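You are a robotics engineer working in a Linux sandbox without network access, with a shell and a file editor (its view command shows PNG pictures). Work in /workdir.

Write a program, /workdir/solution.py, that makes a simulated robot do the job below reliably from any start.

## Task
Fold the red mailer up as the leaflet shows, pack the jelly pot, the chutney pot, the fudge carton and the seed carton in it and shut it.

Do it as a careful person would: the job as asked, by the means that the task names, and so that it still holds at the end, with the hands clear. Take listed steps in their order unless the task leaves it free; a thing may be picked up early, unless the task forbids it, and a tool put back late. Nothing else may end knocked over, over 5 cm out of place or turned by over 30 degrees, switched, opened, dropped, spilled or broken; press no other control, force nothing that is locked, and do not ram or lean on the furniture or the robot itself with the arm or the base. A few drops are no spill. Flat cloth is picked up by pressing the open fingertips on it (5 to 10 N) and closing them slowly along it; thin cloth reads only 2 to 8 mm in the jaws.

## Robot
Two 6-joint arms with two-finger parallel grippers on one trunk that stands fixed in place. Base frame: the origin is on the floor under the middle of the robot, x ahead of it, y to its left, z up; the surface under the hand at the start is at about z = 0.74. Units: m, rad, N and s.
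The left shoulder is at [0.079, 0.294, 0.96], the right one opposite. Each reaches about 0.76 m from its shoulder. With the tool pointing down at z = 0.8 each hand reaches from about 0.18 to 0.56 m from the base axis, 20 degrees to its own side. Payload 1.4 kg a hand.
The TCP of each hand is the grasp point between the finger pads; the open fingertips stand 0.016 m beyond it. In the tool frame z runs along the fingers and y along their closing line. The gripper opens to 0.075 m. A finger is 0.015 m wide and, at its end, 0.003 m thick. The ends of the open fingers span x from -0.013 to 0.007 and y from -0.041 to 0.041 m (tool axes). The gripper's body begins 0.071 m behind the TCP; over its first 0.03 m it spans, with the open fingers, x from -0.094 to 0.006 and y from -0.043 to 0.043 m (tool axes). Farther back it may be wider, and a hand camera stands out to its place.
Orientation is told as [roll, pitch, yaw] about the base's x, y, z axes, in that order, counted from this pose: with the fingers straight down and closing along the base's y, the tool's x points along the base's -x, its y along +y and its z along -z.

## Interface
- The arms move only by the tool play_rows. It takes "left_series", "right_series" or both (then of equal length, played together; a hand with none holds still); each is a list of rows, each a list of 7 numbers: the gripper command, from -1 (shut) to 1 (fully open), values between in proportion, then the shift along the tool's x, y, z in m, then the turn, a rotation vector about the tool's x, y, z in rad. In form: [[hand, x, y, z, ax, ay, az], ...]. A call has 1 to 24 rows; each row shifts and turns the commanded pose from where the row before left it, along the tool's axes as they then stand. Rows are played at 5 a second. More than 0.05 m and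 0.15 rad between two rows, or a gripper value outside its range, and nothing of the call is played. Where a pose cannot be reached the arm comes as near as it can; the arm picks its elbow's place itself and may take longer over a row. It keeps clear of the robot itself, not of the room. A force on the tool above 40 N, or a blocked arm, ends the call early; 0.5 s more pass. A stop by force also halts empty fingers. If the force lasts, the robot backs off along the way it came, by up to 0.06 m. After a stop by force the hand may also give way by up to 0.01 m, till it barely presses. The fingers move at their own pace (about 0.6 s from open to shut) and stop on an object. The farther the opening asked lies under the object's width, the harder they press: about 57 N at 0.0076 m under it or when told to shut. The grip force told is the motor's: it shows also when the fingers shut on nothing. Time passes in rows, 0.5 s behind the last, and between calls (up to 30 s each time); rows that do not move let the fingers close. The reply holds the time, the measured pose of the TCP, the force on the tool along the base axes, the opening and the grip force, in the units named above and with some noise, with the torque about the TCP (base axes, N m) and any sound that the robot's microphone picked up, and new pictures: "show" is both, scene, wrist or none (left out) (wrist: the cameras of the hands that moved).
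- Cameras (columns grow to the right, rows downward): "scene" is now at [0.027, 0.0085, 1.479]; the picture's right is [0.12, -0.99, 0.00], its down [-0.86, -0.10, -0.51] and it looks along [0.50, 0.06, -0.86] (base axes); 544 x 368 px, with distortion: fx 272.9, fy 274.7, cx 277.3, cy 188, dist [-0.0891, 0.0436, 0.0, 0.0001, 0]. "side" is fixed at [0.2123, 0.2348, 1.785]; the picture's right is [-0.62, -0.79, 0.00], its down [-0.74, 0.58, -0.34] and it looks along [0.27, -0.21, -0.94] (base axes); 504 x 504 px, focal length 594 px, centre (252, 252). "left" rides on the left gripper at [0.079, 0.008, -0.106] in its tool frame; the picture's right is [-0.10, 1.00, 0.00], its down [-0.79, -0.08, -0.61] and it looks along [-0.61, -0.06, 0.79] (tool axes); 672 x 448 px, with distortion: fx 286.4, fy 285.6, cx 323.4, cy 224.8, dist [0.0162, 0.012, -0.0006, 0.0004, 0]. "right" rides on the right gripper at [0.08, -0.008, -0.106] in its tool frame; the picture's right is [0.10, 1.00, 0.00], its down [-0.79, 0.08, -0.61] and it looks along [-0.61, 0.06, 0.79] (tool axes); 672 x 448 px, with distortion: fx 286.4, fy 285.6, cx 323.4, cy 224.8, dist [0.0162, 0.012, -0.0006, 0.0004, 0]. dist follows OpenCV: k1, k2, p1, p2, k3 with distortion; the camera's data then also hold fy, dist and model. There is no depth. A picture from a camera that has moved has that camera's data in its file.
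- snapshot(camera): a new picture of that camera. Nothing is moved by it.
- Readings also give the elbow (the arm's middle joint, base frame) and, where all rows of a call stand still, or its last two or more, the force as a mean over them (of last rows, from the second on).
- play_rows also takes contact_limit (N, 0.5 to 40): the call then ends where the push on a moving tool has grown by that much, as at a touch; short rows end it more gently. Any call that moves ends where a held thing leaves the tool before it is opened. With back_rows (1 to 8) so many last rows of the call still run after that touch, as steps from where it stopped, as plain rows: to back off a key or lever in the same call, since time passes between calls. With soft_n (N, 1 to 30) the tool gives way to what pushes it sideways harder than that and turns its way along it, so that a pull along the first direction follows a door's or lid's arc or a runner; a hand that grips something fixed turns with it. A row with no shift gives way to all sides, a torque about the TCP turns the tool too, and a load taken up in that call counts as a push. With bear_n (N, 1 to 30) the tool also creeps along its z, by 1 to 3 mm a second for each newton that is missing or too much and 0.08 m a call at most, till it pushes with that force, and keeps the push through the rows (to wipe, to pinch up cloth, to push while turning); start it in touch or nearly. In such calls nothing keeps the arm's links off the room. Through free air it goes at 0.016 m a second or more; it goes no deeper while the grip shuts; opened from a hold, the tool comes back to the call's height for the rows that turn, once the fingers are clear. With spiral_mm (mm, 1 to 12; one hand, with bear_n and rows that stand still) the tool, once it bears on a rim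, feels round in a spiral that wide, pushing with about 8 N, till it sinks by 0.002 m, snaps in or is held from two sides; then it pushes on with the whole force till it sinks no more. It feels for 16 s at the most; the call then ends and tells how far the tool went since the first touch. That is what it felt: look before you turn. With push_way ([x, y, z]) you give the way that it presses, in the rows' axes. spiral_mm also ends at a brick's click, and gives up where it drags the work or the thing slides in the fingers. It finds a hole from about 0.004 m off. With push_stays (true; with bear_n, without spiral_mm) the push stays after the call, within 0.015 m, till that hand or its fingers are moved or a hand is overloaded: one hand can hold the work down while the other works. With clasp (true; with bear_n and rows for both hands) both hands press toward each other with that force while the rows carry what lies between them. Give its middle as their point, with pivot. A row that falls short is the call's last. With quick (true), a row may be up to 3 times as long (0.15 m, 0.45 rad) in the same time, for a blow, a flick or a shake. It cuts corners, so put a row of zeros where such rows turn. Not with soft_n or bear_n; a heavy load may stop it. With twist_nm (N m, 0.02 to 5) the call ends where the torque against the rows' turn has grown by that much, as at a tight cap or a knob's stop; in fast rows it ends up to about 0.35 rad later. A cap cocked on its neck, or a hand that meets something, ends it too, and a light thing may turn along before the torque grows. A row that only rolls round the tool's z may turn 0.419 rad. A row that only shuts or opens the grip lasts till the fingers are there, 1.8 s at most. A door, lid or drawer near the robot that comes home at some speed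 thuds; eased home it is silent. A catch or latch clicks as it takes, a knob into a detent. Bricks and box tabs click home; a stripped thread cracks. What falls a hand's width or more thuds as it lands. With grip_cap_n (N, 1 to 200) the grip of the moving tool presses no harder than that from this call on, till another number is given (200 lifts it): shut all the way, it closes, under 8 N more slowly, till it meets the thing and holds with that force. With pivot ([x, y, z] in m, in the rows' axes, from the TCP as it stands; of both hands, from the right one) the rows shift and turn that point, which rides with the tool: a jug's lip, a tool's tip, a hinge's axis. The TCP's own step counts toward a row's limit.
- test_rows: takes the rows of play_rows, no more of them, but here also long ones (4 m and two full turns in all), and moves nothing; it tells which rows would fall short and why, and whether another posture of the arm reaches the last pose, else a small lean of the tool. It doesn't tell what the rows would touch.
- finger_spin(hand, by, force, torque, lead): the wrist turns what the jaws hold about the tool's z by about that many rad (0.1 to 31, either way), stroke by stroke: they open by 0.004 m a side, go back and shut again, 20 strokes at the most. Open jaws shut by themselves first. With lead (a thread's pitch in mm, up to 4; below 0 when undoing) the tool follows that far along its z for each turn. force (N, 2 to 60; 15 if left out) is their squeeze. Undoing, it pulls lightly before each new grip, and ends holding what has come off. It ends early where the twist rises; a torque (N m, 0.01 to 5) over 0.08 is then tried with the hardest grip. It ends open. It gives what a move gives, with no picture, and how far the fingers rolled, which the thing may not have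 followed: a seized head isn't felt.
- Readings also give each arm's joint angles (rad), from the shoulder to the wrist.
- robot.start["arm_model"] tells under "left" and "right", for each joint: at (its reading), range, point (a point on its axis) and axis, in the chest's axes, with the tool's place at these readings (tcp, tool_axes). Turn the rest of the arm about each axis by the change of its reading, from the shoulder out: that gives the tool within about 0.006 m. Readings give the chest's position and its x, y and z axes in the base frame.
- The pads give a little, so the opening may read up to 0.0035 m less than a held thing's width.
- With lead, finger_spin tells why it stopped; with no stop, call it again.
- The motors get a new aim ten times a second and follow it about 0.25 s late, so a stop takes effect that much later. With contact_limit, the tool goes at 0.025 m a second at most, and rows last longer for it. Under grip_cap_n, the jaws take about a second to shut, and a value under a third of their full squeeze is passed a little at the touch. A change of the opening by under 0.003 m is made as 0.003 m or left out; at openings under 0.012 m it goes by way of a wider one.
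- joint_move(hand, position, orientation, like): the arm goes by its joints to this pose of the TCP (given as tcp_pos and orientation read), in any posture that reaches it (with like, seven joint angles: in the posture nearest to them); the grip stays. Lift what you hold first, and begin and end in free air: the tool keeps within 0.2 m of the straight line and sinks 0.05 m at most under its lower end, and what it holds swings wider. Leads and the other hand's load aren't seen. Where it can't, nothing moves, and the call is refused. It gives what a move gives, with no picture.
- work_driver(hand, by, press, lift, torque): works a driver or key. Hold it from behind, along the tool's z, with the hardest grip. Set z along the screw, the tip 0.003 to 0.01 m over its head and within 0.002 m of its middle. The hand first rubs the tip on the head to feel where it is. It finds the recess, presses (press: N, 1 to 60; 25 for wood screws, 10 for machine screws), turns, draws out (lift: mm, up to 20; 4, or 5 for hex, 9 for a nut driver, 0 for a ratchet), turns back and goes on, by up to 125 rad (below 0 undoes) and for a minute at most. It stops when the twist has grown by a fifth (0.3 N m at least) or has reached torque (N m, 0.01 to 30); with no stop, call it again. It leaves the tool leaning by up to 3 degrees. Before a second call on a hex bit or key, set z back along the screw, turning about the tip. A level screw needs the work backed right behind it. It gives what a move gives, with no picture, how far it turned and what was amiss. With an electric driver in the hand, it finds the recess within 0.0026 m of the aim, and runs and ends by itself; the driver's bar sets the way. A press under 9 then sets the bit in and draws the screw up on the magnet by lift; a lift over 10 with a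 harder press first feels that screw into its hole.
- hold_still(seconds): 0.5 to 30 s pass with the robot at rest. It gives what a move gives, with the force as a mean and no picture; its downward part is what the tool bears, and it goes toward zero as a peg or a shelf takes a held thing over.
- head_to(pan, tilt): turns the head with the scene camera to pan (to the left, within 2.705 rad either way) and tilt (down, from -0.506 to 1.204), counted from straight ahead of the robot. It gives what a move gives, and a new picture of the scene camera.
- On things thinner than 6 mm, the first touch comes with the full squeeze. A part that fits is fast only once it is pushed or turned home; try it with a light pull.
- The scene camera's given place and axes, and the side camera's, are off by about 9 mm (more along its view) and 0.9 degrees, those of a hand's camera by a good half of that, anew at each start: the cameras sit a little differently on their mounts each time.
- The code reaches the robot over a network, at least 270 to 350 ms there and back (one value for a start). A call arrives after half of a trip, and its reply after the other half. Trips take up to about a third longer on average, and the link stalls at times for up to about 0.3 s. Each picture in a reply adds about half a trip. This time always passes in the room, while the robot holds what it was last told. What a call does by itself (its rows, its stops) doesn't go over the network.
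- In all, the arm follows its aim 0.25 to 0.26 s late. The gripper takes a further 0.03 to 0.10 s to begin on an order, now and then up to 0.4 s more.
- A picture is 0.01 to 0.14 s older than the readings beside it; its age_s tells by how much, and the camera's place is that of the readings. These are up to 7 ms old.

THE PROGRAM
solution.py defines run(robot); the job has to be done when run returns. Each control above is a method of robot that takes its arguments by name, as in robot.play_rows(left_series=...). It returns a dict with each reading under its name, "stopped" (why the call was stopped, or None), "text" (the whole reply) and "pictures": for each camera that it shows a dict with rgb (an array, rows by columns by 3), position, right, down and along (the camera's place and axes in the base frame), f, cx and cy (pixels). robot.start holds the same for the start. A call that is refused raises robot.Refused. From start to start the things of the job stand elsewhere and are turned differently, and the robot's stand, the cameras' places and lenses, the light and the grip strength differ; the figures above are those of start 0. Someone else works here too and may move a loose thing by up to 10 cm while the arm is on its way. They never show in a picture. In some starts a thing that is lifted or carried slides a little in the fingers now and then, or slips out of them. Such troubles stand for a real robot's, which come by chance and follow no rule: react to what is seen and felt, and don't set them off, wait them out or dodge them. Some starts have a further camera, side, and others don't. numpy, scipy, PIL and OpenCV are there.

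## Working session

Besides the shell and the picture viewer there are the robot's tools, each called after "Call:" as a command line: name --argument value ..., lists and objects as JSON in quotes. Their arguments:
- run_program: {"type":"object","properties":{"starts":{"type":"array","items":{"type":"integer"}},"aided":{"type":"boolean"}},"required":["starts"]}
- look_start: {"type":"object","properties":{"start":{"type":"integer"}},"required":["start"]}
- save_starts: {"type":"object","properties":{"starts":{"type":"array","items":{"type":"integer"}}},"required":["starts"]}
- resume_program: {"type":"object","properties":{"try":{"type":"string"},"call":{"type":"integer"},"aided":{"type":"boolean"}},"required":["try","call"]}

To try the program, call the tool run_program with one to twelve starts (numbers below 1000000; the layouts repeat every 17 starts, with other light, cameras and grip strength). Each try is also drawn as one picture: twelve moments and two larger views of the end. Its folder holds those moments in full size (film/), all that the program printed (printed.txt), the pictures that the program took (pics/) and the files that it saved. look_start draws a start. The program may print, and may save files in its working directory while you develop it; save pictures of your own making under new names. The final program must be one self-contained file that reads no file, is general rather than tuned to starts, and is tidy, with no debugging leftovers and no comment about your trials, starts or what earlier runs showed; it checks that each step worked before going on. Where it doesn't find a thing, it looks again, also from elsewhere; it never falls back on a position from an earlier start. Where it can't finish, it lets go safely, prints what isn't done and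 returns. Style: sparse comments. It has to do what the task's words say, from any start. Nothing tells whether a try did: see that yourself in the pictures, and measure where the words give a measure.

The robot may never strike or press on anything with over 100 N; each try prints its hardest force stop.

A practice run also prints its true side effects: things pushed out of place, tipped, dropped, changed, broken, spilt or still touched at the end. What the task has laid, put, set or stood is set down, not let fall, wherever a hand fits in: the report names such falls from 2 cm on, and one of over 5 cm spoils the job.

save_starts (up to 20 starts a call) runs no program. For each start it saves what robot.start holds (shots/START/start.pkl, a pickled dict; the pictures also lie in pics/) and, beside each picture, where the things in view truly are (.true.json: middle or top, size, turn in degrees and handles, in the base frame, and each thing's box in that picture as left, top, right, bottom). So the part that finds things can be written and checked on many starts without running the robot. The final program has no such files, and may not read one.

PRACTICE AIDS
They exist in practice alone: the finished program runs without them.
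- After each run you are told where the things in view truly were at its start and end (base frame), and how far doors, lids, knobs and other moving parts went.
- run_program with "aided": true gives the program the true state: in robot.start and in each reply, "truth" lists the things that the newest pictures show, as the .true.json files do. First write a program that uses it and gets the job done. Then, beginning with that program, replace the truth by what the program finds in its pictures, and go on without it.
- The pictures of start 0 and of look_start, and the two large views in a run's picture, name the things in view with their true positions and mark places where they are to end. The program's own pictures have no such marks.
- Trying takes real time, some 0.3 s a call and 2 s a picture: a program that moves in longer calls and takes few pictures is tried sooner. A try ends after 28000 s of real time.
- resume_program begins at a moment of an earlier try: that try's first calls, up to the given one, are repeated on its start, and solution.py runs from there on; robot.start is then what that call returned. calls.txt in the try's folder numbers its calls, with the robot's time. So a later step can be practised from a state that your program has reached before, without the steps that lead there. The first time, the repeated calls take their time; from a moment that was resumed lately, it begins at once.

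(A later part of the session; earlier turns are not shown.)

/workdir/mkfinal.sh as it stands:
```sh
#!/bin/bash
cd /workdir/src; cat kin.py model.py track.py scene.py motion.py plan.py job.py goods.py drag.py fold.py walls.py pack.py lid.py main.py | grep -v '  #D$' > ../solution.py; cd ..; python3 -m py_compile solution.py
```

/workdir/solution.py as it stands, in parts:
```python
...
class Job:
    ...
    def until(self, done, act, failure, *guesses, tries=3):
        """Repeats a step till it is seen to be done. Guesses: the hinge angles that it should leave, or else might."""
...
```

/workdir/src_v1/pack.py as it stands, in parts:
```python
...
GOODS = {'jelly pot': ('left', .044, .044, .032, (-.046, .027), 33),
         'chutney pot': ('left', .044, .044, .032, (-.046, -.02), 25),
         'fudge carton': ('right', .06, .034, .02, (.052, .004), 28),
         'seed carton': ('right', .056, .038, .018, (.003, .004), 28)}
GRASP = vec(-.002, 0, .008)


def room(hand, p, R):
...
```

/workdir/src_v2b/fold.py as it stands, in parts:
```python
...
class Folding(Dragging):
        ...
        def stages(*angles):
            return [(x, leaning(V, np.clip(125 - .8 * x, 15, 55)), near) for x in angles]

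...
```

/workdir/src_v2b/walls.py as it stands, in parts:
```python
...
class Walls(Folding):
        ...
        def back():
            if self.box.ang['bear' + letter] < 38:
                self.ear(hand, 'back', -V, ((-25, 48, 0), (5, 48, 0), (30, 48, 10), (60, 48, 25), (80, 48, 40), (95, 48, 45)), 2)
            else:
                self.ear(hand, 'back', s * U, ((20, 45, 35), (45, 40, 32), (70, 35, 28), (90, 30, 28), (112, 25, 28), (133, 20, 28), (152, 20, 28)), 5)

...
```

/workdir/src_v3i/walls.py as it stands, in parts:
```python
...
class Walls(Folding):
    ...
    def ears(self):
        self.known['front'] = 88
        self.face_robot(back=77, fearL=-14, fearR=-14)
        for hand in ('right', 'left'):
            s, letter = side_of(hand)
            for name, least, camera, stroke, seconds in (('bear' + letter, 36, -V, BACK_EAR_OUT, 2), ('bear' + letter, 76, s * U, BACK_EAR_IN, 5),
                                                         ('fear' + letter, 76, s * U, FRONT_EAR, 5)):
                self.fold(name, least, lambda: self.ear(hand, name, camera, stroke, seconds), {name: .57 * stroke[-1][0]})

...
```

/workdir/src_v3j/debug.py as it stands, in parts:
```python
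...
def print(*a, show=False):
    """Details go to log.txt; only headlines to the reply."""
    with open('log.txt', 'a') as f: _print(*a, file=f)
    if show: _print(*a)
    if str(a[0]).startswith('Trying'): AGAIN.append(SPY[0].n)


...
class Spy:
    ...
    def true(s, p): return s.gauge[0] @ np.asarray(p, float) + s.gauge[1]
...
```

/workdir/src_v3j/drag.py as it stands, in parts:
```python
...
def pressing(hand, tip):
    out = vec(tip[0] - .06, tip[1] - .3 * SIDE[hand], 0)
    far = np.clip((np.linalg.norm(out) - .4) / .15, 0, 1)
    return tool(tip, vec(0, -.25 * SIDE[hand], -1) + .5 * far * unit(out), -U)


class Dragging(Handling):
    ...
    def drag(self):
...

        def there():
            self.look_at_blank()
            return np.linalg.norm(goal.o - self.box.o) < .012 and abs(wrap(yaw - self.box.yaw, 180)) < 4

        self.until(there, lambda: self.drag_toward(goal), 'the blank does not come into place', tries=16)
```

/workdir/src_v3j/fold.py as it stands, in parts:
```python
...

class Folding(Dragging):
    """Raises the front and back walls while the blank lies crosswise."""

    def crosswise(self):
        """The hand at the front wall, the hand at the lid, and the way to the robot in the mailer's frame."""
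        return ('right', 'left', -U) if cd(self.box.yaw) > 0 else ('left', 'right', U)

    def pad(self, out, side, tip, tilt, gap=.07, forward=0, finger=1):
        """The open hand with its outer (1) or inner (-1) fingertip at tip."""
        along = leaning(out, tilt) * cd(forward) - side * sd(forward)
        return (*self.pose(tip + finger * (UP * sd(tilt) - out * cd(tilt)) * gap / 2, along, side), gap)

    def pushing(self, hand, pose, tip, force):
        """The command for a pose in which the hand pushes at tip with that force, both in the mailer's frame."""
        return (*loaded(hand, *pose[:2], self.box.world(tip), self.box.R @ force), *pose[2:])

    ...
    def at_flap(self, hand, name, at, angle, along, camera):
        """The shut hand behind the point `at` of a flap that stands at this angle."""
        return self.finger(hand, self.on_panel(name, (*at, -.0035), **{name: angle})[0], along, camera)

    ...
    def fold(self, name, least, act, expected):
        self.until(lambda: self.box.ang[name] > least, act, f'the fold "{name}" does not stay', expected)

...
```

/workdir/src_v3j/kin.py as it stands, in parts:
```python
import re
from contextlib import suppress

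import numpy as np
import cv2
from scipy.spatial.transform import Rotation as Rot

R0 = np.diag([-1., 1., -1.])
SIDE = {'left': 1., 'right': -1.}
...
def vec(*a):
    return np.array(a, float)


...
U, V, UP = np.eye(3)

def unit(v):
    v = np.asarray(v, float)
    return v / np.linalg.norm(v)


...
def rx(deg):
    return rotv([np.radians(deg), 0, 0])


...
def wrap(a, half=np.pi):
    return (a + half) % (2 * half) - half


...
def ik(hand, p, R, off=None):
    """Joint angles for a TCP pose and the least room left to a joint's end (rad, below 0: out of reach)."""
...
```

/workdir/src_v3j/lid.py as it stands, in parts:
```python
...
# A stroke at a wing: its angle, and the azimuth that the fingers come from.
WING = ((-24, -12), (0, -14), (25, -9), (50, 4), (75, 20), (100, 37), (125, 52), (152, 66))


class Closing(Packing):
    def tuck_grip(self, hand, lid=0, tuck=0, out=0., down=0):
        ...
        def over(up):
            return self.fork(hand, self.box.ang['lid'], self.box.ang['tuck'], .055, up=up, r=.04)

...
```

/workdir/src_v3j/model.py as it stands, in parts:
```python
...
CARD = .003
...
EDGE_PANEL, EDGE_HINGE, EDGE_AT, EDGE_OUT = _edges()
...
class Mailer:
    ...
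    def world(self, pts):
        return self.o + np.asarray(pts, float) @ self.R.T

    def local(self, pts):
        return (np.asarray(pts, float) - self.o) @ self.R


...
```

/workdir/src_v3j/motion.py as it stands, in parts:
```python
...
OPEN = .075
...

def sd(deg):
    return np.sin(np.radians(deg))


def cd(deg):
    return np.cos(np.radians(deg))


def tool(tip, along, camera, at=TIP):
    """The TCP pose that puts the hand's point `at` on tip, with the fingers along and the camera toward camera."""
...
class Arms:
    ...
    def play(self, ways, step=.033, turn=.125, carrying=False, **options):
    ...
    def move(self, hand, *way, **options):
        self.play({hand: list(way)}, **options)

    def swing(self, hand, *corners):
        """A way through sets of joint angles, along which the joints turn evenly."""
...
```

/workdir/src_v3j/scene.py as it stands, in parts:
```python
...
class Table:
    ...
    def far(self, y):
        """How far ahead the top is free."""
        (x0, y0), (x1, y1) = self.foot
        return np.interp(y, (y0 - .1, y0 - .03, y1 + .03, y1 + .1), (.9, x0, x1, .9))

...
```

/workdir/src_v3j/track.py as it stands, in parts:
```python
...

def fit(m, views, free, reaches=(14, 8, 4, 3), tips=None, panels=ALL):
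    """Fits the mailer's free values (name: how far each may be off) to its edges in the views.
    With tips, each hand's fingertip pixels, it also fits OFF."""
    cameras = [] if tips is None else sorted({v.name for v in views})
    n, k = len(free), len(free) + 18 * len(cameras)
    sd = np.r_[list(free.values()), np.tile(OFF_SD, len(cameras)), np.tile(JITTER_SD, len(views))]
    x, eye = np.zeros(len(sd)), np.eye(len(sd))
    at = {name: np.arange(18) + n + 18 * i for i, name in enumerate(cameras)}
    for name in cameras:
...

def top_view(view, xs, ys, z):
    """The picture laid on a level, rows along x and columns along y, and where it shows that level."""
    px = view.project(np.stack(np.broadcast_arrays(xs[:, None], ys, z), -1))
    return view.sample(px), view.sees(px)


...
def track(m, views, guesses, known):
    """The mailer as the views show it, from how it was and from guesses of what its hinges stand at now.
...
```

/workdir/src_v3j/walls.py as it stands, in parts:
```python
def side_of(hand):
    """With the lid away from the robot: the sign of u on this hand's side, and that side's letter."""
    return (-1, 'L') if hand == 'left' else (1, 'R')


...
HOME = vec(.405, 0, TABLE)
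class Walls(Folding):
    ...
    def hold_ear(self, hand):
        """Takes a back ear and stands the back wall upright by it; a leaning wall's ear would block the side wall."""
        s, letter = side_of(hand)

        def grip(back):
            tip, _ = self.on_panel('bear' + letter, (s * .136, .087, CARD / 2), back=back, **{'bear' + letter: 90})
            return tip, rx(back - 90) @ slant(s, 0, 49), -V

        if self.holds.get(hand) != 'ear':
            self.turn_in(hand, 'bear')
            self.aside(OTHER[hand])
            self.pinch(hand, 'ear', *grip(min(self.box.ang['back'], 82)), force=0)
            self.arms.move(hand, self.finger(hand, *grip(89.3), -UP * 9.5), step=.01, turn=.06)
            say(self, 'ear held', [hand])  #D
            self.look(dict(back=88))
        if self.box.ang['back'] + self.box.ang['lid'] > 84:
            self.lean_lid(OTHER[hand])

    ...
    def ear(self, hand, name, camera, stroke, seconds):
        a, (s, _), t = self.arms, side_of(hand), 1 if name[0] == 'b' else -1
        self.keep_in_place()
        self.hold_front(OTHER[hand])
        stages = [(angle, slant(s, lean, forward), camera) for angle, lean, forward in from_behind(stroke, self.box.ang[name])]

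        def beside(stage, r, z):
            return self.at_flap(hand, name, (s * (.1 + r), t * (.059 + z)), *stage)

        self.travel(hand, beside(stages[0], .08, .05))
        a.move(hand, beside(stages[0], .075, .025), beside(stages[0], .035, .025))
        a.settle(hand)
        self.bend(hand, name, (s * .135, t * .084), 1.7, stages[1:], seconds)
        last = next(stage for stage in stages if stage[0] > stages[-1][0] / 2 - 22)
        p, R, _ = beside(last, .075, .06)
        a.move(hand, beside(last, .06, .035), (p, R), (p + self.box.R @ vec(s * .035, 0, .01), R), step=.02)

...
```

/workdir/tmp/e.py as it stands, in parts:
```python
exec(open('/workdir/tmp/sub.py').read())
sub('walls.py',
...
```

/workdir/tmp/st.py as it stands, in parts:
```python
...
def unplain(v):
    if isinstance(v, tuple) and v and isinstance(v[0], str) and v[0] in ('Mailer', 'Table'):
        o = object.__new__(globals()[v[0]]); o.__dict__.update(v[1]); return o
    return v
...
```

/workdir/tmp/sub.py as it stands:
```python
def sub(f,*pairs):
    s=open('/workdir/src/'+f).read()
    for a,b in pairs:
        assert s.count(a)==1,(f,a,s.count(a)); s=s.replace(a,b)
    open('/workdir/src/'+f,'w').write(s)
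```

```bash
cd /workdir && awk 'length($0) > 138 {print FILENAME": "FNR": "length($0)": "$0}' src/{kin,model,track,scene,motion,plan,job,goods,drag,fold,walls,pack,lid,main}.py | grep -v '#D$'; grep -n '\bplace(' src/*.py | grep -v debug; grep -n '\bsd\b' src/track.py; for d in runs/07[0-3]_start* runs/06[5-8]_start*; do grep -H -B3 "held thing left" $d/log.txt | grep -v '>>' | grep -B3 Trying | cut -c1-170; done | head -90
```

```text
src/goods.py: 23: 150:         looks = [('scene', None)] + [(hand, (x, y, .18, 90, tilt, 90)) for x, y, tilt in ((.36, .42, 5), (.5, .25, 15), (.3, .2, 0)) for hand in SIDE]
src/goods.py: 48: 159:                     out.append((min(room, .012) - 4e-5 * (abs(wrap(heading - radial, 180)) + abs(tilt - 20)) - .3 * (size - width), hand, heading, tilt, size))
src/goods.py: 87: 141:         load = [(vec(x * (length + width - size), y * size, z * height) / 2 - p) @ R for x in (-1, 0, 1) for y in (-1, 0, 1) for z in (0, 2)]
src/goods.py: 100: 148:             a.move(hand, *over(spots[0], early + .005), *over(at, early + .005, early + .005, early - .002, early - .002), step=.008, carrying=True)
src/drag.py: 69: 141:         a.play({h: a.swing(h, ik(h, *pressing(h, p[0] + UP * .05))[0]) + [(*pressing(h, p[0] + UP * .03), 0)] * 2 for h, p in paths.items()})
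src/fold.py: 65: 142:         self.arms.move(hand, *[self.at_flap(hand, name, at, *stage) for stage in stages[::-1] if stage[0] > stages[-1][0] / 2 - 22], step=.02)
src/fold.py: 77: 139:             return self.pushing(hand, self.pad(V, near, tip, 11 - 1.2 * angle), tip, -along * (V * cd(angle) + UP * sd(angle)) - down * UP)
src/walls.py: 21: 150: FRONT_EAR = ((-45, 30, 15), (-20, 30, 15), (0, 30, 15), (22, 30, 12), (45, 30, 8), (68, 28, 5), (90, 25, 3), (112, 22, 0), (133, 20, 0), (152, 20, 0))
src/walls.py: 101: 139:         self.until(lambda: np.linalg.norm((self.box.o - HOME)[:2] * (1, .6)) < within and abs(wrap(self.box.yaw + 90, 180)) < 400 * within,
src/walls.py: 129: 142:             self.fold(ear + letter, least, lambda: self.ear(hand, ear + letter, camera, stroke, seconds), {ear + letter: .57 * stroke[-1][0]})
src/walls.py: 203: 163:             return self.pushing(hand, self.pad(s * U, -V, tip, min(55, 69 - .45 * angle), OPEN, 10 + angle / 5), tip, force * (UP * cd(angle) - s * U * sd(angle)))
src/pack.py: 7: 141:         grid = np.stack(np.broadcast_arrays(np.arange(-.09, .09, cell)[:, None], np.arange(-.056, .056, cell), CARD + GOODS[name][0][2]), -1)
src/lid.py: 110: 157:         for lid, *stage in ((0, 85, .053, 2.5), (0, 100, .053, 4.5), (0, 100, .035, 4.5), (0, 114, .035, 6.5), (15, 114, .035, 6, 1), (30, 114, .035, 5, 2)):
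src/lid.py: 123: 148:             a.move(hand, *[self.pushing(hand, (hinge + turn @ (p - hinge), turn @ R), m.local(goal), rx(lid) @ vec(0, -closing, -2))] * 2, step=.01)
src/goods.py:110:        """Takes a good to place(), some spots and a heading. If that fails, it is put back."""
src/goods.py:114:            self.set_down(name, hand, tilt, size, *place(), high)
src/model.py:122:def place(F, panel, flat):
src/pack.py:23:        def place():
src/track.py:94:    P, beyond, further = [place(F, panel, flat + d) for d in (0, .001 * out, .004 * np.cross(UP, out))]
src/track.py:207:                    P, *others = [s.world(place(F, e['panel'], e['flat'])) for s, F in shapes]
93:    flat = EDGE_AT[k] + CARD * np.outer(up, UP) + out * (.0024 * (.5 - up) * sd(bend[k]))[:, None]
173:    sd = np.r_[list(free.values()), np.tile(OFF_SD, len(cameras)), np.tile(JITTER_SD, len(views))]
174:    x, eye = np.zeros(len(sd)), np.eye(len(sd))
202:            H, g = np.diag(1 / sd ** 2), x / sd ** 2
203:            shapes = [(s, frames(s.ang)) for s in [mailer(x)] + [mailer(x + eye[j] * sd[j] * 1e-3) for j in range(n)]]
210:                    J = [miss(v, e, Q, *here) for Q in others] + [miss(v, e, P, *aim(i, x + eye[j] * sd[j] * 1e-3)) for j in own]
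212:                    J = (np.array(J) - r).T / (sd[own] * 1e-3)
219:                J = (np.array([tip_miss(v, x + eye[j] * sd[j] * 1e-3) for j in own]) - r).T / (sd[own] * 1e-3)
runs/071_start220/log.txt-fudge carton miss 0.08747178 [0.001 0.    0.   ] -1 338 28
runs/071_start220/log.txt-#644 at good [-1.576  1.859 -0.886] r[446  -8   4] F[-0.3 -0.5  1.6] g62 | M[-1 -1  1] y0 t0 | 
runs/071_start220/log.txt-#645 gripped r[446  -8   4] F[-0.3 -0.7  2. ] g34 | M[-1 -1  1] y0 t0 | 
runs/071_start220/log.txt:Trying again: stopped in row 3 (right hand): the held thing left the tool
runs/071_start222/log.txt-seed carton miss 0.16571417 [0. 0. 0.] 2 82 20
runs/071_start222/log.txt-#107 at good [-2.117 -0.612  1.416] r[373  38   5] F[-0.2  0.3  0. ] g66 | M[0 0 1] y0 t0 | 
runs/071_start222/log.txt-#108 gripped r[373  39   5] F[ 0.2 -0.   0.5] g38 | M[0 0 1] y0 t0 | 
runs/071_start222/log.txt:Trying again: stopped in row 1 (right hand): the held thing left the tool
--
runs/071_start222/log.txt-seed carton miss 0.1747421 [0.    0.001 0.   ] 0 84 20
runs/071_start222/log.txt-#127 at good [-1.803  0.502  1.397] r[371  38   5] F[-0.   0.4 -0.6] g66 | M[0 0 1] y-0 t0 | 
runs/071_start222/log.txt-#128 gripped r[371  39   5] F[ 0.   0.1 -0.3] g38 | M[0 0 1] y-0 t0 | 
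runs/071_start222/log.txt:Trying again: stopped in row 7 (right hand): the held thing left the tool
runs/072_start210/log.txt-#590 at good [3.03  1.089 2.491] l[-454    3   13] F[-0.6  1.1 -4. ] g72 | M[-1 -1  1] y-0 t0 | 
runs/072_start210/log.txt-#591 gripped l[-454    3   13] F[-0.5  1.1 -3.9] g43 | M[-1 -1  1] y-0 t0 | 
runs/072_start210/log.txt-  look#593 d[1 1] y0.2 sh0.78 0s innerL=87+7 
runs/072_start210/log.txt:Trying again: stopped in row 5 (left hand): the held thing left the tool
runs/072_start224/log.txt-#567 at good [-3.108 -2.121 -1.08 ] l[-498 -106   10] F[ 0.4 -0.6  0.8] g72 | M[0 1 1] y0 t0 | 
runs/072_start224/log.txt-#568 gripped l[-497 -106    9] F[ 0.1 -0.3  0.2] g43 | M[0 1 1] y0 t0 | 
runs/072_start224/log.txt-  look#570 d[-0 -1] y-0.6 sh0.72 0s innerL=87+7 topL=92-6 
runs/072_start224/log.txt:Trying again: stopped in row 7 (left hand): the held thing left the tool
runs/072_start228/log.txt-chutney pot miss 0.098127365 [0.001 0.    0.   ] 0 54.03166780248319 22
runs/072_start228/log.txt-#605 at good [-0.161 -0.746  0.549] l[-495 -108   11] F[-0.   0.1 -0.4] g72 | M[-1 -4  1] y-0 t0 | wingL=28
runs/072_start228/log.txt-#606 gripped l[-493 -110    9] F[ 0.7 -0.5  3.1] g43 | M[-1 -4  1] y-0 t0 | 
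runs/072_start228/log.txt:Trying again: stopped in row 3 (left hand): the held thing left the tool
runs/072_start229/log.txt-seed carton miss 0.18995047 [0. 0. 0.] 0 336 28
runs/072_start229/log.txt-#599 at good [ 0.017 -0.748  0.835] r[455  -9   5] F[-0.4 -0.5  1.1] g66 | M[ 0 -4  1] y-0 t0 | 
runs/072_start229/log.txt-#600 gripped r[454  -7   5] F[-0.  -0.2 -0.1] g37 | M[ 0 -4  1] y-0 t0 | 
runs/072_start229/log.txt:Trying again: stopped in row 3 (right hand): the held thing left the tool
runs/073_start233/log.txt-jelly pot miss 0.12856492 [0.001 0.    0.   ] 0 42.90984084628943 35
runs/073_start233/log.txt-#568 at good [-1.211 -1.551 -1.917] l[-569  -59    9] F[-0.3  0.3 -0. ] g72 | M[ 2 -2  1] y-1 t0 | 
runs/073_start233/log.txt-#569 gripped l[-569  -59    7] F[ 0.9 -0.8  2.6] g43 | M[ 2 -2  1] y-1 t0 | 
runs/073_start233/log.txt:Trying again: stopped in row 3 (left hand): the held thing left the tool
runs/073_start238/log.txt-chutney pot miss 0.123545974 [0. 0. 0.] 0 17.950980389590985 22
runs/073_start238/log.txt-#615 at good [-1.209 -0.47   0.551] l[-454  110   11] F[ 0.3 -0.9  2.6] g72 | M[ 0 -2  1] y-0 t0 | 
runs/073_start238/log.txt-#616 gripped l[-454  110    8] F[ 0.5 -1.7  4.5] g43 | M[ 0 -2  1] y-0 t0 | 
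runs/073_start238/log.txt:Trying again: stopped in row 3 (left hand): the held thing left the tool
runs/065_start11/log.txt-blank 0.7811320754716982
runs/065_start11/log.txt-seed carton miss 0.16210562 [0.001 0.    0.   ] -1 8 0
runs/065_start11/log.txt-#83 gripped r[413 -51   4] F[-0.2 -0.   0.6] g38 | M[0 0 1] y0 t0 | 
runs/065_start11/log.txt:Trying again: stopped in row 3 (right hand): the held thing left the tool
runs/065_start3/log.txt-blank 0.7245283018867924
runs/065_start3/log.txt-jelly pot miss 0.15506056 [-0.004  0.     0.   ] 0 -5.095231191904531 -30
runs/065_start3/log.txt-#127 gripped l[-87 322  11] F[0.4 0.1 0.6] g43 | M[0 0 1] y-0 t0 | 
runs/065_start3/log.txt:Trying again: stopped in row 3 (left hand): the held thing left the tool
runs/065_start5/log.txt-blank 0.779245283018868
runs/065_start5/log.txt-jelly pot miss 0.13198173 [-0.001  0.     0.   ] 0 -19.107125196495602 20
runs/065_start5/log.txt-#83 gripped l[-256  138   10] F[ 0.3  0.4 -0.8] g44 | M[0 0 1] y0 t0 | 
runs/065_start5/log.txt:Trying again: stopped in row 1 (left hand): the held thing left the tool
runs/067_start30/log.txt-#582 at good [ 1.009 -0.8   -1.724] l[-450    6    9] F[-0.1 -0.3  0.6] g72 | M[ 0 -3  1] y-0 t0 | 
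runs/067_start30/log.txt-#583 gripped l[-450    5    8] F[-0.1 -0.6  1.5] g43 | M[ 0 -3  1] y-0 t0 | 
runs/067_start30/log.txt-  look#585 d[0 2] y0.3 sh0.81 0s  
runs/067_start30/log.txt:Trying again: stopped in row 1 (left hand): the held thing left the tool
runs/068_start43/log.txt-jelly pot miss 0.1199061 [0. 0. 0.] 0 5.813717179335097 10
runs/068_start43/log.txt-#84 at good [1.309 0.278 0.542] l[-443   32   11] F[ 0.1 -0.2  0.2] g72 | M[0 0 1] y0 t0 | 
runs/068_start43/log.txt-#85 gripped l[-444   32   11] F[ 0.2 -0.1 -0.2] g43 | M[0 0 1] y0 t0 | 
runs/068_start43/log.txt:Trying again: stopped in row 6 (left hand): the held thing left the tool
runs/068_start50/log.txt-jelly pot miss 0.12511644 [0.001 0.001 0.   ] 0 57.999214383331534 35
runs/068_start50/log.txt-#566 at good [-3.868 -1.383 -2.463] l[-522 -115    8] F[ 1.3 -0.8  3. ] g72 | M[ 0 -2  1] y0 t0 | 
runs/068_start50/log.txt-#567 gripped l[-522 -115    7] F[ 2.  -1.3  4.5] g43 | M[ 0 -2  1] y0 t0 | 
runs/068_start50/log.txt:Trying again: stopped in row 3 (left hand): the held thing left the tool
--
runs/068_start50/log.txt-fudge carton miss 0.091611266 [-0.001  0.     0.   ] 2 337 28
runs/068_start50/log.txt-#628 at good [ 3.169 -1.179  3.815] r[451  -5   9] F[ 0.6  0.8 -3. ] g62 | M[ 0 -3  1] y0 t0 | 
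runs/068_start50/log.txt-#629 gripped r[450  -6   7] F[ 0.4  0.3 -1.6] g34 | M[ 0 -3  1] y0 t0 | 
runs/068_start50/log.txt:Trying again: stopped in row 3 (right hand): the held thing left the tool
```

```bash
cd /workdir && python3 - <<'EOF'
exec(open('/workdir/tmp/sub.py').read())
import re
sub('kin.py',
("import re\nfrom contextlib", '"""Folds a roll-end mailer from its flat blank, packs four goods in it and shuts it.\n\nA model of the mailer is fitted to the pictures after every step, and each step is repeated till it is seen to be done.\n"""\nimport re\nfrom contextlib'),
("import numpy as np\nimport cv2\n", "import cv2\nimport numpy as np\n"),
("def unit(v):", "def sd(deg):\n    return np.sin(np.radians(deg))\n\n\ndef cd(deg):\n    return np.cos(np.radians(deg))\n\n\ndef unit(v):"),
)
sub('motion.py', ("def sd(deg):\n    return np.sin(np.radians(deg))\n\n\ndef cd(deg):\n    return np.cos(np.radians(deg))\n\n\n", ""))
sub('model.py', ("def place(F, panel, flat):\n", 'def folded(F, panel, flat):\n    """Where points of the flat blank are, each on its panel."""\n'))
s = open('src/track.py').read()
s = s.replace('place(F, ', 'folded(F, ')
a, b = s.index('def fit('), s.index('def top_view(')
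s = s[:a] + re.sub(r'\bsd\b', 'sigma', s[a:b]) + s[b:]
open('src/track.py', 'w').write(s)
sub('goods.py',
("""        looks = [('scene', None)] + [(hand, (x, y, .18, 90, tilt, 90)) for x, y, tilt in ((.36, .42, 5), (.5, .25, 15), (.3, .2, 0)) for hand in SIDE]
        for camera, place in looks:
""", """        for camera, place in [('scene', None)] + [(hand, place) for place in LOOKOUTS for hand in SIDE]:
"""),
("GRASP = vec(-.002, 0, .008)\n", "GRASP = vec(-.002, 0, .008)\nLOOKOUTS = ((.36, .42, .18, 90, 5, 90), (.5, .25, .18, 90, 15, 90), (.3, .2, .18, 90, 0, 90))\n"),
("""                    out.append((min(room, .012) - 4e-5 * (abs(wrap(heading - radial, 180)) + abs(tilt - 20)) - .3 * (size - width), hand, heading, tilt, size))
""", """                    awkward = abs(wrap(heading - radial, 180)) + abs(tilt - 20)
                    out.append((min(room, .012) - 4e-5 * awkward - .3 * (size - width), hand, heading, tilt, size))
"""),
("""        load = [(vec(x * (length + width - size), y * size, z * height) / 2 - p) @ R for x in (-1, 0, 1) for y in (-1, 0, 1) for z in (0, 2)]
""", """        half = vec(length + width - size, size, height) / 2
        load = [(half * (x, y, z) - p) @ R for x in (-1, 0, 1) for y in (-1, 0, 1) for z in (0, 2)]
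"""),
("""            a.move(hand, *over(spots[0], early + .005), *over(at, early + .005, early + .005, early - .002, early - .002), step=.008, carrying=True)
""", """            up, down = early + .005, early - .002
            a.move(hand, *over(spots[0], up), *over(at, up, up, down, down), step=.008, carrying=True)
"""))
sub('drag.py',
("""        a.play({h: a.swing(h, ik(h, *pressing(h, p[0] + UP * .05))[0]) + [(*pressing(h, p[0] + UP * .03), 0)] * 2 for h, p in paths.items()})
""", """        a.play({h: a.swing(h, ik(h, *pressing(h, p[0] + UP * .05))[0]) + [(*pressing(h, p[0] + UP * .03), 0)] * 2
                for h, p in paths.items()})
"""))
sub('fold.py',
("""        self.arms.move(hand, *[self.at_flap(hand, name, at, *stage) for stage in stages[::-1] if stage[0] > stages[-1][0] / 2 - 22], step=.02)
""", """        self.arms.move(hand, *[self.at_flap(hand, name, at, *stage) for stage in springing(stages)[::-1]], step=.02)
"""),
("""class Folding(Dragging):""", '''def springing(stages):
    """The stages of a stroke that the flap may follow as it springs back."""
    return [stage for stage in stages if stage[0] > stages[-1][0] / 2 - 22]


class Folding(Dragging):'''),
("""            return self.pushing(hand, self.pad(V, near, tip, 11 - 1.2 * angle), tip, -along * (V * cd(angle) + UP * sd(angle)) - down * UP)
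""", """            force = -along * (V * cd(angle) + UP * sd(angle)) - down * UP
            return self.pushing(hand, self.pad(V, near, tip, 11 - 1.2 * angle), tip, force)
"""))
sub('walls.py',
("FRONT_EAR = ((-45, 30, 15), (-20, 30, 15), (0, 30, 15), (22, 30, 12), (45, 30, 8), (68, 28, 5), (90, 25, 3),", "FRONT_EAR = ((-45, 30, 15), (-20, 30, 15), (0, 30, 15), (22, 30, 12), (45, 30, 8), (68, 28, 5),\n             (90, 25, 3),"),
("""        self.until(lambda: np.linalg.norm((self.box.o - HOME)[:2] * (1, .6)) < within and abs(wrap(self.box.yaw + 90, 180)) < 400 * within,
                   self.turn, 'the mailer does not come into place', angles)
""", """        def there():
            return np.linalg.norm((self.box.o - HOME)[:2] * (1, .6)) < within and abs(wrap(self.box.yaw + 90, 180)) < 400 * within

        self.until(there, self.turn, 'the mailer does not come into place', angles)
"""),
("        last = next(stage for stage in stages if stage[0] > stages[-1][0] / 2 - 22)\n", "        last = springing(stages)[0]\n"),
("""        s, letter = side_of(hand)
        strokes = dict(""", """        name = ear + side_of(hand)[1]
        strokes = dict("""),
("self.fold(ear + letter, least, lambda: self.ear(hand, ear + letter, camera, stroke, seconds), {ear + letter: .57 * stroke[-1][0]})",
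 "self.fold(name, least, lambda: self.ear(hand, name, camera, stroke, seconds), {name: .57 * stroke[-1][0]})"),
("""            return self.pushing(hand, self.pad(s * U, -V, tip, min(55, 69 - .45 * angle), OPEN, 10 + angle / 5), tip, force * (UP * cd(angle) - s * U * sd(angle)))
""", """            pose = self.pad(s * U, -V, tip, min(55, 69 - .45 * angle), OPEN, 10 + angle / 5)
            return self.pushing(hand, pose, tip, force * (UP * cd(angle) - s * U * sd(angle)))
"""))
sub('pack.py',
("""        grid = np.stack(np.broadcast_arrays(np.arange(-.09, .09, cell)[:, None], np.arange(-.056, .056, cell), CARD + GOODS[name][0][2]), -1)
""", """        us, vs = np.arange(-.09, .09, cell), np.arange(-.056, .056, cell)
        grid = np.stack(np.broadcast_arrays(us[:, None], vs, CARD + GOODS[name][0][2]), -1)
"""))
sub('lid.py',
("""        for lid, *stage in ((0, 85, .053, 2.5), (0, 100, .053, 4.5), (0, 100, .035, 4.5), (0, 114, .035, 6.5), (15, 114, .035, 6, 1), (30, 114, .035, 5, 2)):
""", """        for lid, *stage in WEDGE:
"""),
("""(125, 52), (152, 66))
""", """(125, 52), (152, 66))
# Wedging the tuck flap: the lid's angle and the flap's, the opening, and the push on the flap and on the lid.
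WEDGE = ((0, 85, .053, 2.5), (0, 100, .053, 4.5), (0, 100, .035, 4.5), (0, 114, .035, 6.5), (15, 114, .035, 6, 1), (30, 114, .035, 5, 2))
"""),
("""            a.move(hand, *[self.pushing(hand, (hinge + turn @ (p - hinge), turn @ R), m.local(goal), rx(lid) @ vec(0, -closing, -2))] * 2, step=.01)
""", """            pose = self.pushing(hand, (hinge + turn @ (p - hinge), turn @ R), m.local(goal), rx(lid) @ vec(0, -closing, -2))
            a.move(hand, pose, pose, step=.01)
"""))
EOF
./mkfinal.sh && python3 tmp/undef.py; awk 'length($0) > 138 {print FNR": "length($0)": "$0}' solution.py; ls tmp/*.py | tr '\n' ' '; cat tmp/mock.py | head -60
```

```text
unused globals ['run']
unused methods []
unknown self attrs []
tmp/angs.py tmp/aside.py tmp/backs.py tmp/cal3.py tmp/cp.py tmp/d1.py tmp/e.py tmp/e1.py tmp/e2.py tmp/e3.py tmp/e4.py tmp/ends.py tmp/f43.py tmp/fk1.py tmp/forces.py tmp/g1.py tmp/gaps.py tmp/gb.py tmp/gb2.py tmp/goods1.py tmp/goods2.py tmp/goods3.py tmp/gt.py tmp/h35.py tmp/hist.py tmp/l1.py tmp/l2.py tmp/lay.py tmp/lid.old.py tmp/ll.py tmp/looks.py tmp/m1.py tmp/m2.py tmp/m3.py tmp/meas.py tmp/meas2.py tmp/meas3.py tmp/meas4.py tmp/meas5.py tmp/mock.py tmp/modes.py tmp/mont.py tmp/offs.py tmp/ori.py tmp/p1.py tmp/p2.py tmp/pack.old.py tmp/plan1.py tmp/pn.py tmp/reach.py tmp/reach2.py tmp/rolls.py tmp/rr.py tmp/sag.py tmp/seats.py tmp/self.py tmp/self2.py tmp/self3.py tmp/show58.py tmp/shuts.py tmp/st.py tmp/stops.py tmp/sub.py tmp/t.py tmp/t1.py tmp/t2.py tmp/table1.py tmp/tb.py tmp/top.py tmp/tr.py tmp/undef.py tmp/v1.py tmp/v2.py tmp/v3.py tmp/v4.py tmp/v5.py tmp/val.py tmp/val2.py tmp/walls.old.py # kinematic dry run: mock.py RUN N FROMSTAGE
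exec(open('/workdir/tmp/st.py').read())
import traceback
class Fake:
    Refused=RuntimeError
    def __init__(s,r): s.r=dict(r); s.r['stopped']=None; s.r['text']=''; s.r['heard']=None; s.start=s.r; s.n=0; s.t=0; s.job=None; s.worst={}; s.T={}; s.hold=None; s.watch=os.environ.get('W')
    def play_rows(s,**kw):
        s.n+=1; r=dict(s.r); n=0
        for h in SIDE:
            rows=kw.get(h+'_series')
            if not rows: continue
            n=len(rows); assert 1<=n<=24
            p=np.array(r[h+'_tcp_pos']); R=Rot.from_euler('xyz',r[h+'_orientation']).as_matrix()@R0
            for row in rows:
                assert np.linalg.norm(row[1:4])<=.05 and np.linalg.norm(row[4:])<=.15 and np.isfinite(row).all()
                p=p+R@row[1:4]; R=R@rotv(row[4:]); q,room=ik(h,p,R,off=AS_TOLD)
                if room<.03: s.flag('reach',h,room,np.degrees(q).round())
                o=OTHER[h]; gap=(row[0]+1)/2*OPEN
                g=Space(h,gap,[TRUNK]+arm_solids(o,s.job.arms.joints(o),r[o+'_finger_gap'])).gaps(q[None])[0]
                if g.min()<.002: s.flag('self',h,g.min(),g.argmin())
                if s.job.box and s.watch:
                    sol=panel_solids(s.job.box); nm=list(sol); sp=Space(h,gap,list(sol.values())); sp.points=sp.points[sp.points[:,2]<-.05]; sp.radii=sp.radii[-len(sp.points)-18:]
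                    g=sp.gaps(q[None])[0]
                    if g.min()<.003: s.flag('body '+nm[g.argmin()],h,g.min(),'')
            r[h+'_tcp_pos']=p; r[h+'_orientation']=Rot.from_matrix(R@R0).as_euler('xyz'); r[h+'_finger_gap']=max(gap,s.hold or .002)
        s.t+=n*.2+.9; r['t']=s.t; s.r=r; return r
    def flag(s,kind,h,v,more):
        st=[f.name for f in traceback.extract_stack() if f.name not in('<module>','<lambda>','play','move','flag','play_rows','until','fold')]
        k=(kind,h,'/'.join(st[-3:]))
        if v<s.worst.get(k,(9,))[0]: s.worst[k]=(v,more)
    def hold_still(s,seconds): s.n+=1; s.t+=seconds+.4; return s.r
class M(Closing):
    def pushing(s,hand,pose,tip,force): return pose
    def look(s,*g):
        s.robot.n+=3; s.robot.t+=2.5; s.box=Mailer(s.box.o,s.box.yaw,{**s.box.ang,**(g[0] if g else {})})
    def view(s,c): return None
    def find_goods(s,*w): s.goods={k:v for k,v in s.all_goods.items() if k not in s.packed}; return True
    def check_tray(s,hand,name): s.packed[name]=vec(0,0)
    def roll_side(s,h): super().roll_side(h); return True
    def seat(s,h): super().seat(h); return True
    def prise(s): super().prise(); return True
    def take(s,name,hand,heading,tilt,size): s.robot.hold=size; return super().take(name,hand,heading,tilt,size)
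    def set_down(s,name,hand,tilt,size,at,heading,high): super().set_down(name,hand,tilt,size,at,heading,high); s.robot.hold=None; s.all_goods[name]=(at[0],heading)
_p=print
def print(*a,**k):
    if not(a and str(a[0]).endswith(('pot','carton'))): _p(*a,**k)
def match_good(view,name,near,goods=None,reach=0): return 0,near,J.all_goods[name][1]
def mock(run,n,first,change=None):
    global J
    j0=job_at(run,n); f=Fake(j0.arms.now); J=j=M(f); f.job=j
    for k in ('box','table','goods','packed'): setattr(j,k,getattr(j0,k))
    j.packed={}; j.known=j0.known; j.all_goods=dict(j.goods); L,R='left','right'
    if change: change(j)
    steps=[('ends', j.end_walls), ('ears', j.ears),('sides', j.side_walls),('pack', j.pack_all), ('flaps', j.fold_lid_flaps), ('shut', j.shut_lid),('aside',j.aside)]
    for name,fn in steps[[s[0] for s in steps].index(first):]:
        t0=time.time(); fn(); print(name,f.n,f'{f.t:.0f}s cpu {time.time()-t0:.0f}',end=' | ')
    print()
    for k,v in f.worst.items(): print('  ',k,f'{v[0]:.3f}',v[1])
if len(sys.argv)>1: mock(sys.argv[1],int(sys.argv[2]),sys.argv[3])
```

```bash
cd /workdir && for f in lay p1 p2 reach2 st; do echo "--- $f"; head -c 1500 tmp/$f.py; done; python3 - <<'EOF'
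import json,glob
for s in range(17):
    T={}
    for f in glob.glob(f'/workdir/shots/{s}/pics/*.true.json'):
        d=json.load(open(f))
        for t in (d if isinstance(d,list) else d.get('things',[])): T[t['name']]=t
    print(s,' '.join(f"{n.split()[0]}({T[n]['centre'][0]:.2f},{T[n]['centre'][1]:.2f},{T[n]['yaw']:.0f})" if n in T else n+'?' for n in ('red mailer','jelly pot','chutney pot','fudge carton','seed carton')))
EOF
```

```text
--- lay
import json,glob,numpy as np
for s in range(17):
    T={}
    for f in glob.glob(f'shots/{s}/pics/*.true.json'):
        d=json.load(open(f))
        for t in (d if isinstance(d,list) else d['things']): T[t['name']]=t
    m=T['red mailer']; o=f"{s:2d} M({m['centre'][0]:.3f},{m['centre'][1]:.3f},{m['yaw']:.0f}) "
    for n in ('jelly pot','chutney pot','fudge carton','seed carton'):
        t=T.get(n)
        o+= f"{n[0]}({t['centre'][0]:.2f},{t['centre'][1]:.2f}) " if t else n[0]+'? '
    print(o,[k for k in T if not k.startswith('red mailer') and k.split()[-1] not in('pot','carton')], 'side' if glob.glob(f'shots/{s}/pics/*side.png') else '')
    if s==0:
        for k,t in T.items():
            if 'handles' in t: print('   ',k,t['handles'])
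--- p1
exec(open('/workdir/tmp/st.py').read())
ims=[]
for run,ns in (('065_start1',(611,615,631,635)),('065_start6',(577,581,596,600)),('065_start6',(634,638,652,656))):
    L=load(run)
    for n in ns:
        e=min((e for e in L if e['call']=='snapshot' and 'scene' not in e['r']['pictures']),key=lambda e:abs(e['n']-n)); print(e['n'],end=' ')
        ims.append(cv2.resize(np.asarray(list(e['r']['pictures'].values())[0]['rgb']),(480,320),interpolation=cv2.INTER_AREA))
tile(ims,4)
--- p2
exec(open('/workdir/tmp/st.py').read())
for run in ('065_start1','065_start4','065_start5','065_start14','065_start6'):
    L=load(run); _logs[run]=L; packed={}
    txt=open(f'/workdir/runs/{run}/log.txt').read(); txt=txt[txt.index('== pack'):]
    for (n,h),name in zip(re.findall(r'#(\d+) down (.)',txt),SLOTS_IN_TRAY):
        e=next(e for e in L if e['n']>int(n) and e['call']=='snapshot'); j=job_at(run,e['n']); hand={'l':'left','r':'right'}[h]
        j.view=lambda c:views_of(e)[0]; j.robot.T={}; j.packed=packed
        j.check_tray(hand,name); T={t['name']:t for t in e['r']['truth']}; print('     true',j.box.local(T[name]['centre']))
        for other in list(SLOTS_IN_TRAY)[len(packed):]:
            j.packed=dict(packed); print('     (absent)',end=' '); j.check_tray(hand,other)
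--- reach2
exec(open('/workdir/tmp/st.py').read())
j=job_at('070_start213',712)
base=j.box
for c in OFF: OFF[c][:]=0
def poses(j):
    out={}
    m=j.box
    for hand in SIDE:
        s,letter=side_of(hand)
        m.ang.update(back=89.4,lid=0,tuck=0,wingL=0,wingR=0); j.known={'base':0}
        name='wing'+letter; ex=K*max(0,s*wrap(m.yaw+90,180))+K0
        L=[]
        for angle,az in WING:
            tip,R=j.on_panel(name,(s*.129,.183,-.0035),**{name:angle})
            L.append(j.finger(hand,tip,*coming(s,az+ex,50),R[:,2]*5*(angle>0)))
        L+= [j.at_flap(hand,name,(s*(.092+r),.183),a,*coming(s,az+ex,50)) for r,a,az in ((.066,-24,-12),(.05,55,8),(.1,50,5))]
        out['wing',hand]=L
        out['tuckhold',hand]=[j.tuck_grip(hand,l,0,o,d) for l,o,d in ((0,.05,0),(0,0,5),(-20,0,0),(-20,.05,0))]
        for nm,cam,st in (('bear',-V,BACK_EAR_OUT),('bear',s*U,BACK_EAR_IN),('fear',s*U,FRONT_EAR)):
            t=1 if nm[0]=='b' else -1
            out['ear'+str(st[0][0]),hand]=[j.at_flap(hand,nm+letter,(s*.135,t*.084),a,slant(s,l,f),cam) for a,l,f in st]
    out['turn','right']=[j.tuck_grip('right',l,t,down=2) for l,t in ((0, 30), (-8, 65), (-22, 97), (-35, 112), (-45, 124),(-30, 105), (-10, 84), (3, 74))]
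    out['fork','right']=[j.fork('right',0,68,.055,up=.04,r=.04)]+[j.fork('right',*s) for s in ((0, 85, .053, 2.5), (0, 100, .053, 4.5), (0, 114, .035, 6.5), (15, 114, .035, 6, 1), (30, 114, .035, 5, 2),(72,114,.035,2,3))]
    return out
def rooms(dx,dy,dyaw):
    j.box=Mailer(HOME+(d--- st
import os
os.environ['SRC']='kin model track scene motion plan job goods drag fold walls pack lid'
exec(open('/workdir/dev.py').read())
def say(*a,**k): pass
def unplain(v):
    if isinstance(v, tuple) and v and isinstance(v[0], str) and v[0] in ('Mailer', 'Table'):
        o = object.__new__(globals()[v[0]]); o.__dict__.update(v[1]); return o
    return v
_logs={}
def job_at(run,n,cls=None):
    if run not in _logs: _logs.clear(); _logs[run]=load(run)
    e=[e for e in _logs[run] if e['n']==n][-1]; d=e['state']
    for c in OFF: OFF[c][:]=d['off'][c]
    j=(cls or LAST)(types.SimpleNamespace(start=e['r']))
    j.arms.aim,j.arms.sent,j.arms.lead,j.arms.gap=d['arms']
    for k,v in d['job'].items(): setattr(j,k,unplain(v))
    j.T=d['T']
    return j
LAST=[globals()[n] for n in ('Folding','Walls','Packing','Closing') if n in globals()][-1]
0 red(0.46,0.01,86) jelly(0.57,0.36,-75) chutney(0.38,0.31,141) fudge(0.55,-0.22,-166) seed(0.34,-0.29,-130)
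1 red(0.37,0.10,-82) jelly(0.34,0.40,21) chutney(0.58,0.35,109) fudge(0.35,-0.21,-67) seed(0.47,-0.27,-97)
2 red(0.42,0.09,-121) jelly(0.42,0.46,-19) chutney(0.45,0.34,159) fudge(0.35,-0.30,103) seed(0.46,-0.35,33)
3 red(0.35,-0.07,8) jelly(0.23,0.24,-139) chutney(0.33,0.26,80) fudge(0.35,-0.33,-131) seed(0.44,-0.34,-140)
4 red(0.49,0.06,-40) jelly(0.39,0.51,-126) chutney(0.50,0.37,-58) fudge(0.69,-0.19,161) seed(0.46,-0.27,65)
5 red(0.46,-0.15,-68) jelly(0.49,0.14,25) chutney(0.45,0.26,133) fudge(0.63,-0.51,178) seed(0.49,-0.48,171)
6 red(0.37,-0.03,-16) jelly(0.27,0.43,10) chutney(0.57,0.20,-62) fudge(0.55,-0.36,-146) seed(0.36,-0.23,65)
7 red(0.45,0.08,-34) jelly(0.42,0.34,16) chutney(0.31,0.33,78) fudge(0.57,-0.34,98) seed(0.51,-0.14,-3)
8 red(0.42,0.07,-48) jelly(0.36,0.29,-144) chutney(0.32,0.50,95) fudge(0.32,-0.26,-34) seed(0.50,-0.32,-112)
9 red(0.38,-0.11,-80) jelly(0.33,0.33,-15) chutney(0.54,0.39,62) fudge(0.33,-0.47,87) seed(0.40,-0.54,-38)
10 red(0.44,-0.01,50) jelly(0.41,0.42,8) chutney(0.60,0.24,-125) fudge(0.55,-0.20,-102) seed(0.40,-0.37,85)
11 red(0.34,0.11,-88) jelly(0.25,0.30,-34) chutney(0.57,0.26,-123) fudge(0.34,-0.20,40) seed(0.30,-0.30,-172)
12 red(0.32,0.12,-105) jelly(0.34,0.57,47) chutney(0.32,0.48,-28) fudge(0.29,-0.17,-124) seed(0.41,-0.14,-97)
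13 red(0.44,-0.12,-133) jelly(0.38,0.13,4) chutney(0.61,0.27,-154) fudge(0.44,-0.52,-129) seed(0.51,-0.42,116)
14 red(0.34,0.01,-85) jelly(0.49,0.52,-53) chutney(0.26,0.37,62) fudge(0.23,-0.22,9) seed(0.52,-0.24,57)
15 red(0.39,-0.04,-124) jelly(0.57,0.28,-89) chutney(0.31,0.29,-172) fudge(0.37,-0.45,143) seed(0.37,-0.29,-180)
16 red(0.30,-0.00,-103) jelly(0.24,0.37,-172) chutney(0.38,0.45,-66) fudge(0.27,-0.36,88) seed(0.38,-0.27,69)
```

```bash
cd /workdir && cat > tmp/tabs.py <<'EOF'
exec(open('/workdir/tmp/st.py').read())
import glob,pickle
seen={}
for d in sorted(glob.glob('/workdir/runs/07[0-3]_start*'))+sorted(glob.glob('/workdir/runs/06[78]_start*')):
    s=int(d.split('start')[1])%17
    if s in seen: continue
    for f in sorted(glob.glob(d+'/mark_*.pkl')):
        m=pickle.load(open(f,'rb'))
        if m['mark']=='room':
            seen[s]=(unplain(m['job']['table']),unplain(m['job']['box']),d,m['n']); break
for s in sorted(seen):
    t,b,d,n=seen[s]; rim=b.world(EDGE_AT)
    print(s,f'near {t.near:.2f} L {t.left:.2f} R {t.right:.2f} foot',t.foot.round(2).tolist(),'rim x',rim[:,0].min().round(2),rim[:,0].max().round(2),'gap',(t.far(rim[:,1])-rim[:,0]).min().round(3),d[-12:],n)
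pickle.dump({s:(v[0].__dict__,v[2],v[3]) for s,v in seen.items()},open('/workdir/tmp/tables.pkl','wb'))
EOF
python3 tmp/tabs.py; nproc
```

```text
0 near 0.24 L 0.76 R -0.66 foot [[0.76, -0.15], [0.71, 0.27]] rim x 0.17 0.59 gap 0.143 071_start221 58
1 near 0.24 L 0.76 R -0.67 foot [[0.73, -0.04], [0.71, 0.37]] rim x 0.24 0.66 gap 0.062 071_start222 58
2 near 0.24 L 0.76 R -0.66 foot [[0.74, -0.18], [0.74, 0.23]] rim x 0.25 0.7 gap 0.042 071_start223 58
3 near 0.19 L 0.67 R -0.76 foot [[0.63, -0.29], [0.64, 0.13]] rim x 0.12 0.58 gap 0.06 072_start224 58
4 near 0.29 L 0.76 R -0.66 foot [[0.78, -0.1], [0.78, 0.31]] rim x 0.29 0.73 gap 0.05 072_start225 58
5 near 0.28 L 0.62 R -0.80 foot [[0.78, -0.22], [0.69, 0.18]] rim x 0.31 0.75 gap 0.005 072_start226 58
6 near 0.21 L 0.76 R -0.67 foot [[0.67, -0.17], [0.7, 0.23]] rim x 0.15 0.61 gap 0.075 070_start210 58
7 near 0.19 L 0.77 R -0.66 foot [[0.7, -0.2], [0.72, 0.2]] rim x 0.24 0.68 gap 0.038 070_start211 58
8 near 0.18 L 0.78 R -0.65 foot [[0.64, -0.22], [0.68, 0.2]] rim x 0.22 0.67 gap 0.011 070_start212 58
9 near 0.24 L 0.68 R -0.76 foot [[0.76, -0.22], [0.76, 0.19]] rim x 0.25 0.68 gap 0.082 070_start213 58
10 near 0.19 L 0.72 R -0.71 foot [[0.66, -0.23], [0.7, 0.18]] rim x 0.17 0.62 gap 0.074 070_start214 58
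11 near 0.19 L 0.76 R -0.66 foot [[0.63, -0.18], [0.7, 0.23]] rim x 0.21 0.62 gap 0.05 070_start215 58
12 near 0.19 L 0.79 R -0.62 foot [[0.63, -0.12], [0.6, 0.29]] rim x 0.17 0.61 gap 0.009 071_start216 59
13 near 0.24 L 0.62 R -0.80 foot [[0.74, -0.3], [0.72, 0.12]] rim x 0.25 0.7 gap 0.044 071_start217 58
14 near 0.19 L 0.79 R -0.61 foot [[0.68, -0.04], [0.66, 0.37]] rim x 0.22 0.63 gap 0.043 070_start201 58
15 near 0.25 L 0.71 R -0.72 foot [[0.73, -0.2], [0.74, 0.22]] rim x 0.23 0.68 gap 0.057 070_start202 58
16 near 0.19 L 0.79 R -0.61 foot [[0.64, -0.04], [0.6, 0.38]] rim x 0.16 0.59 gap 0.046 071_start220 58
2
```

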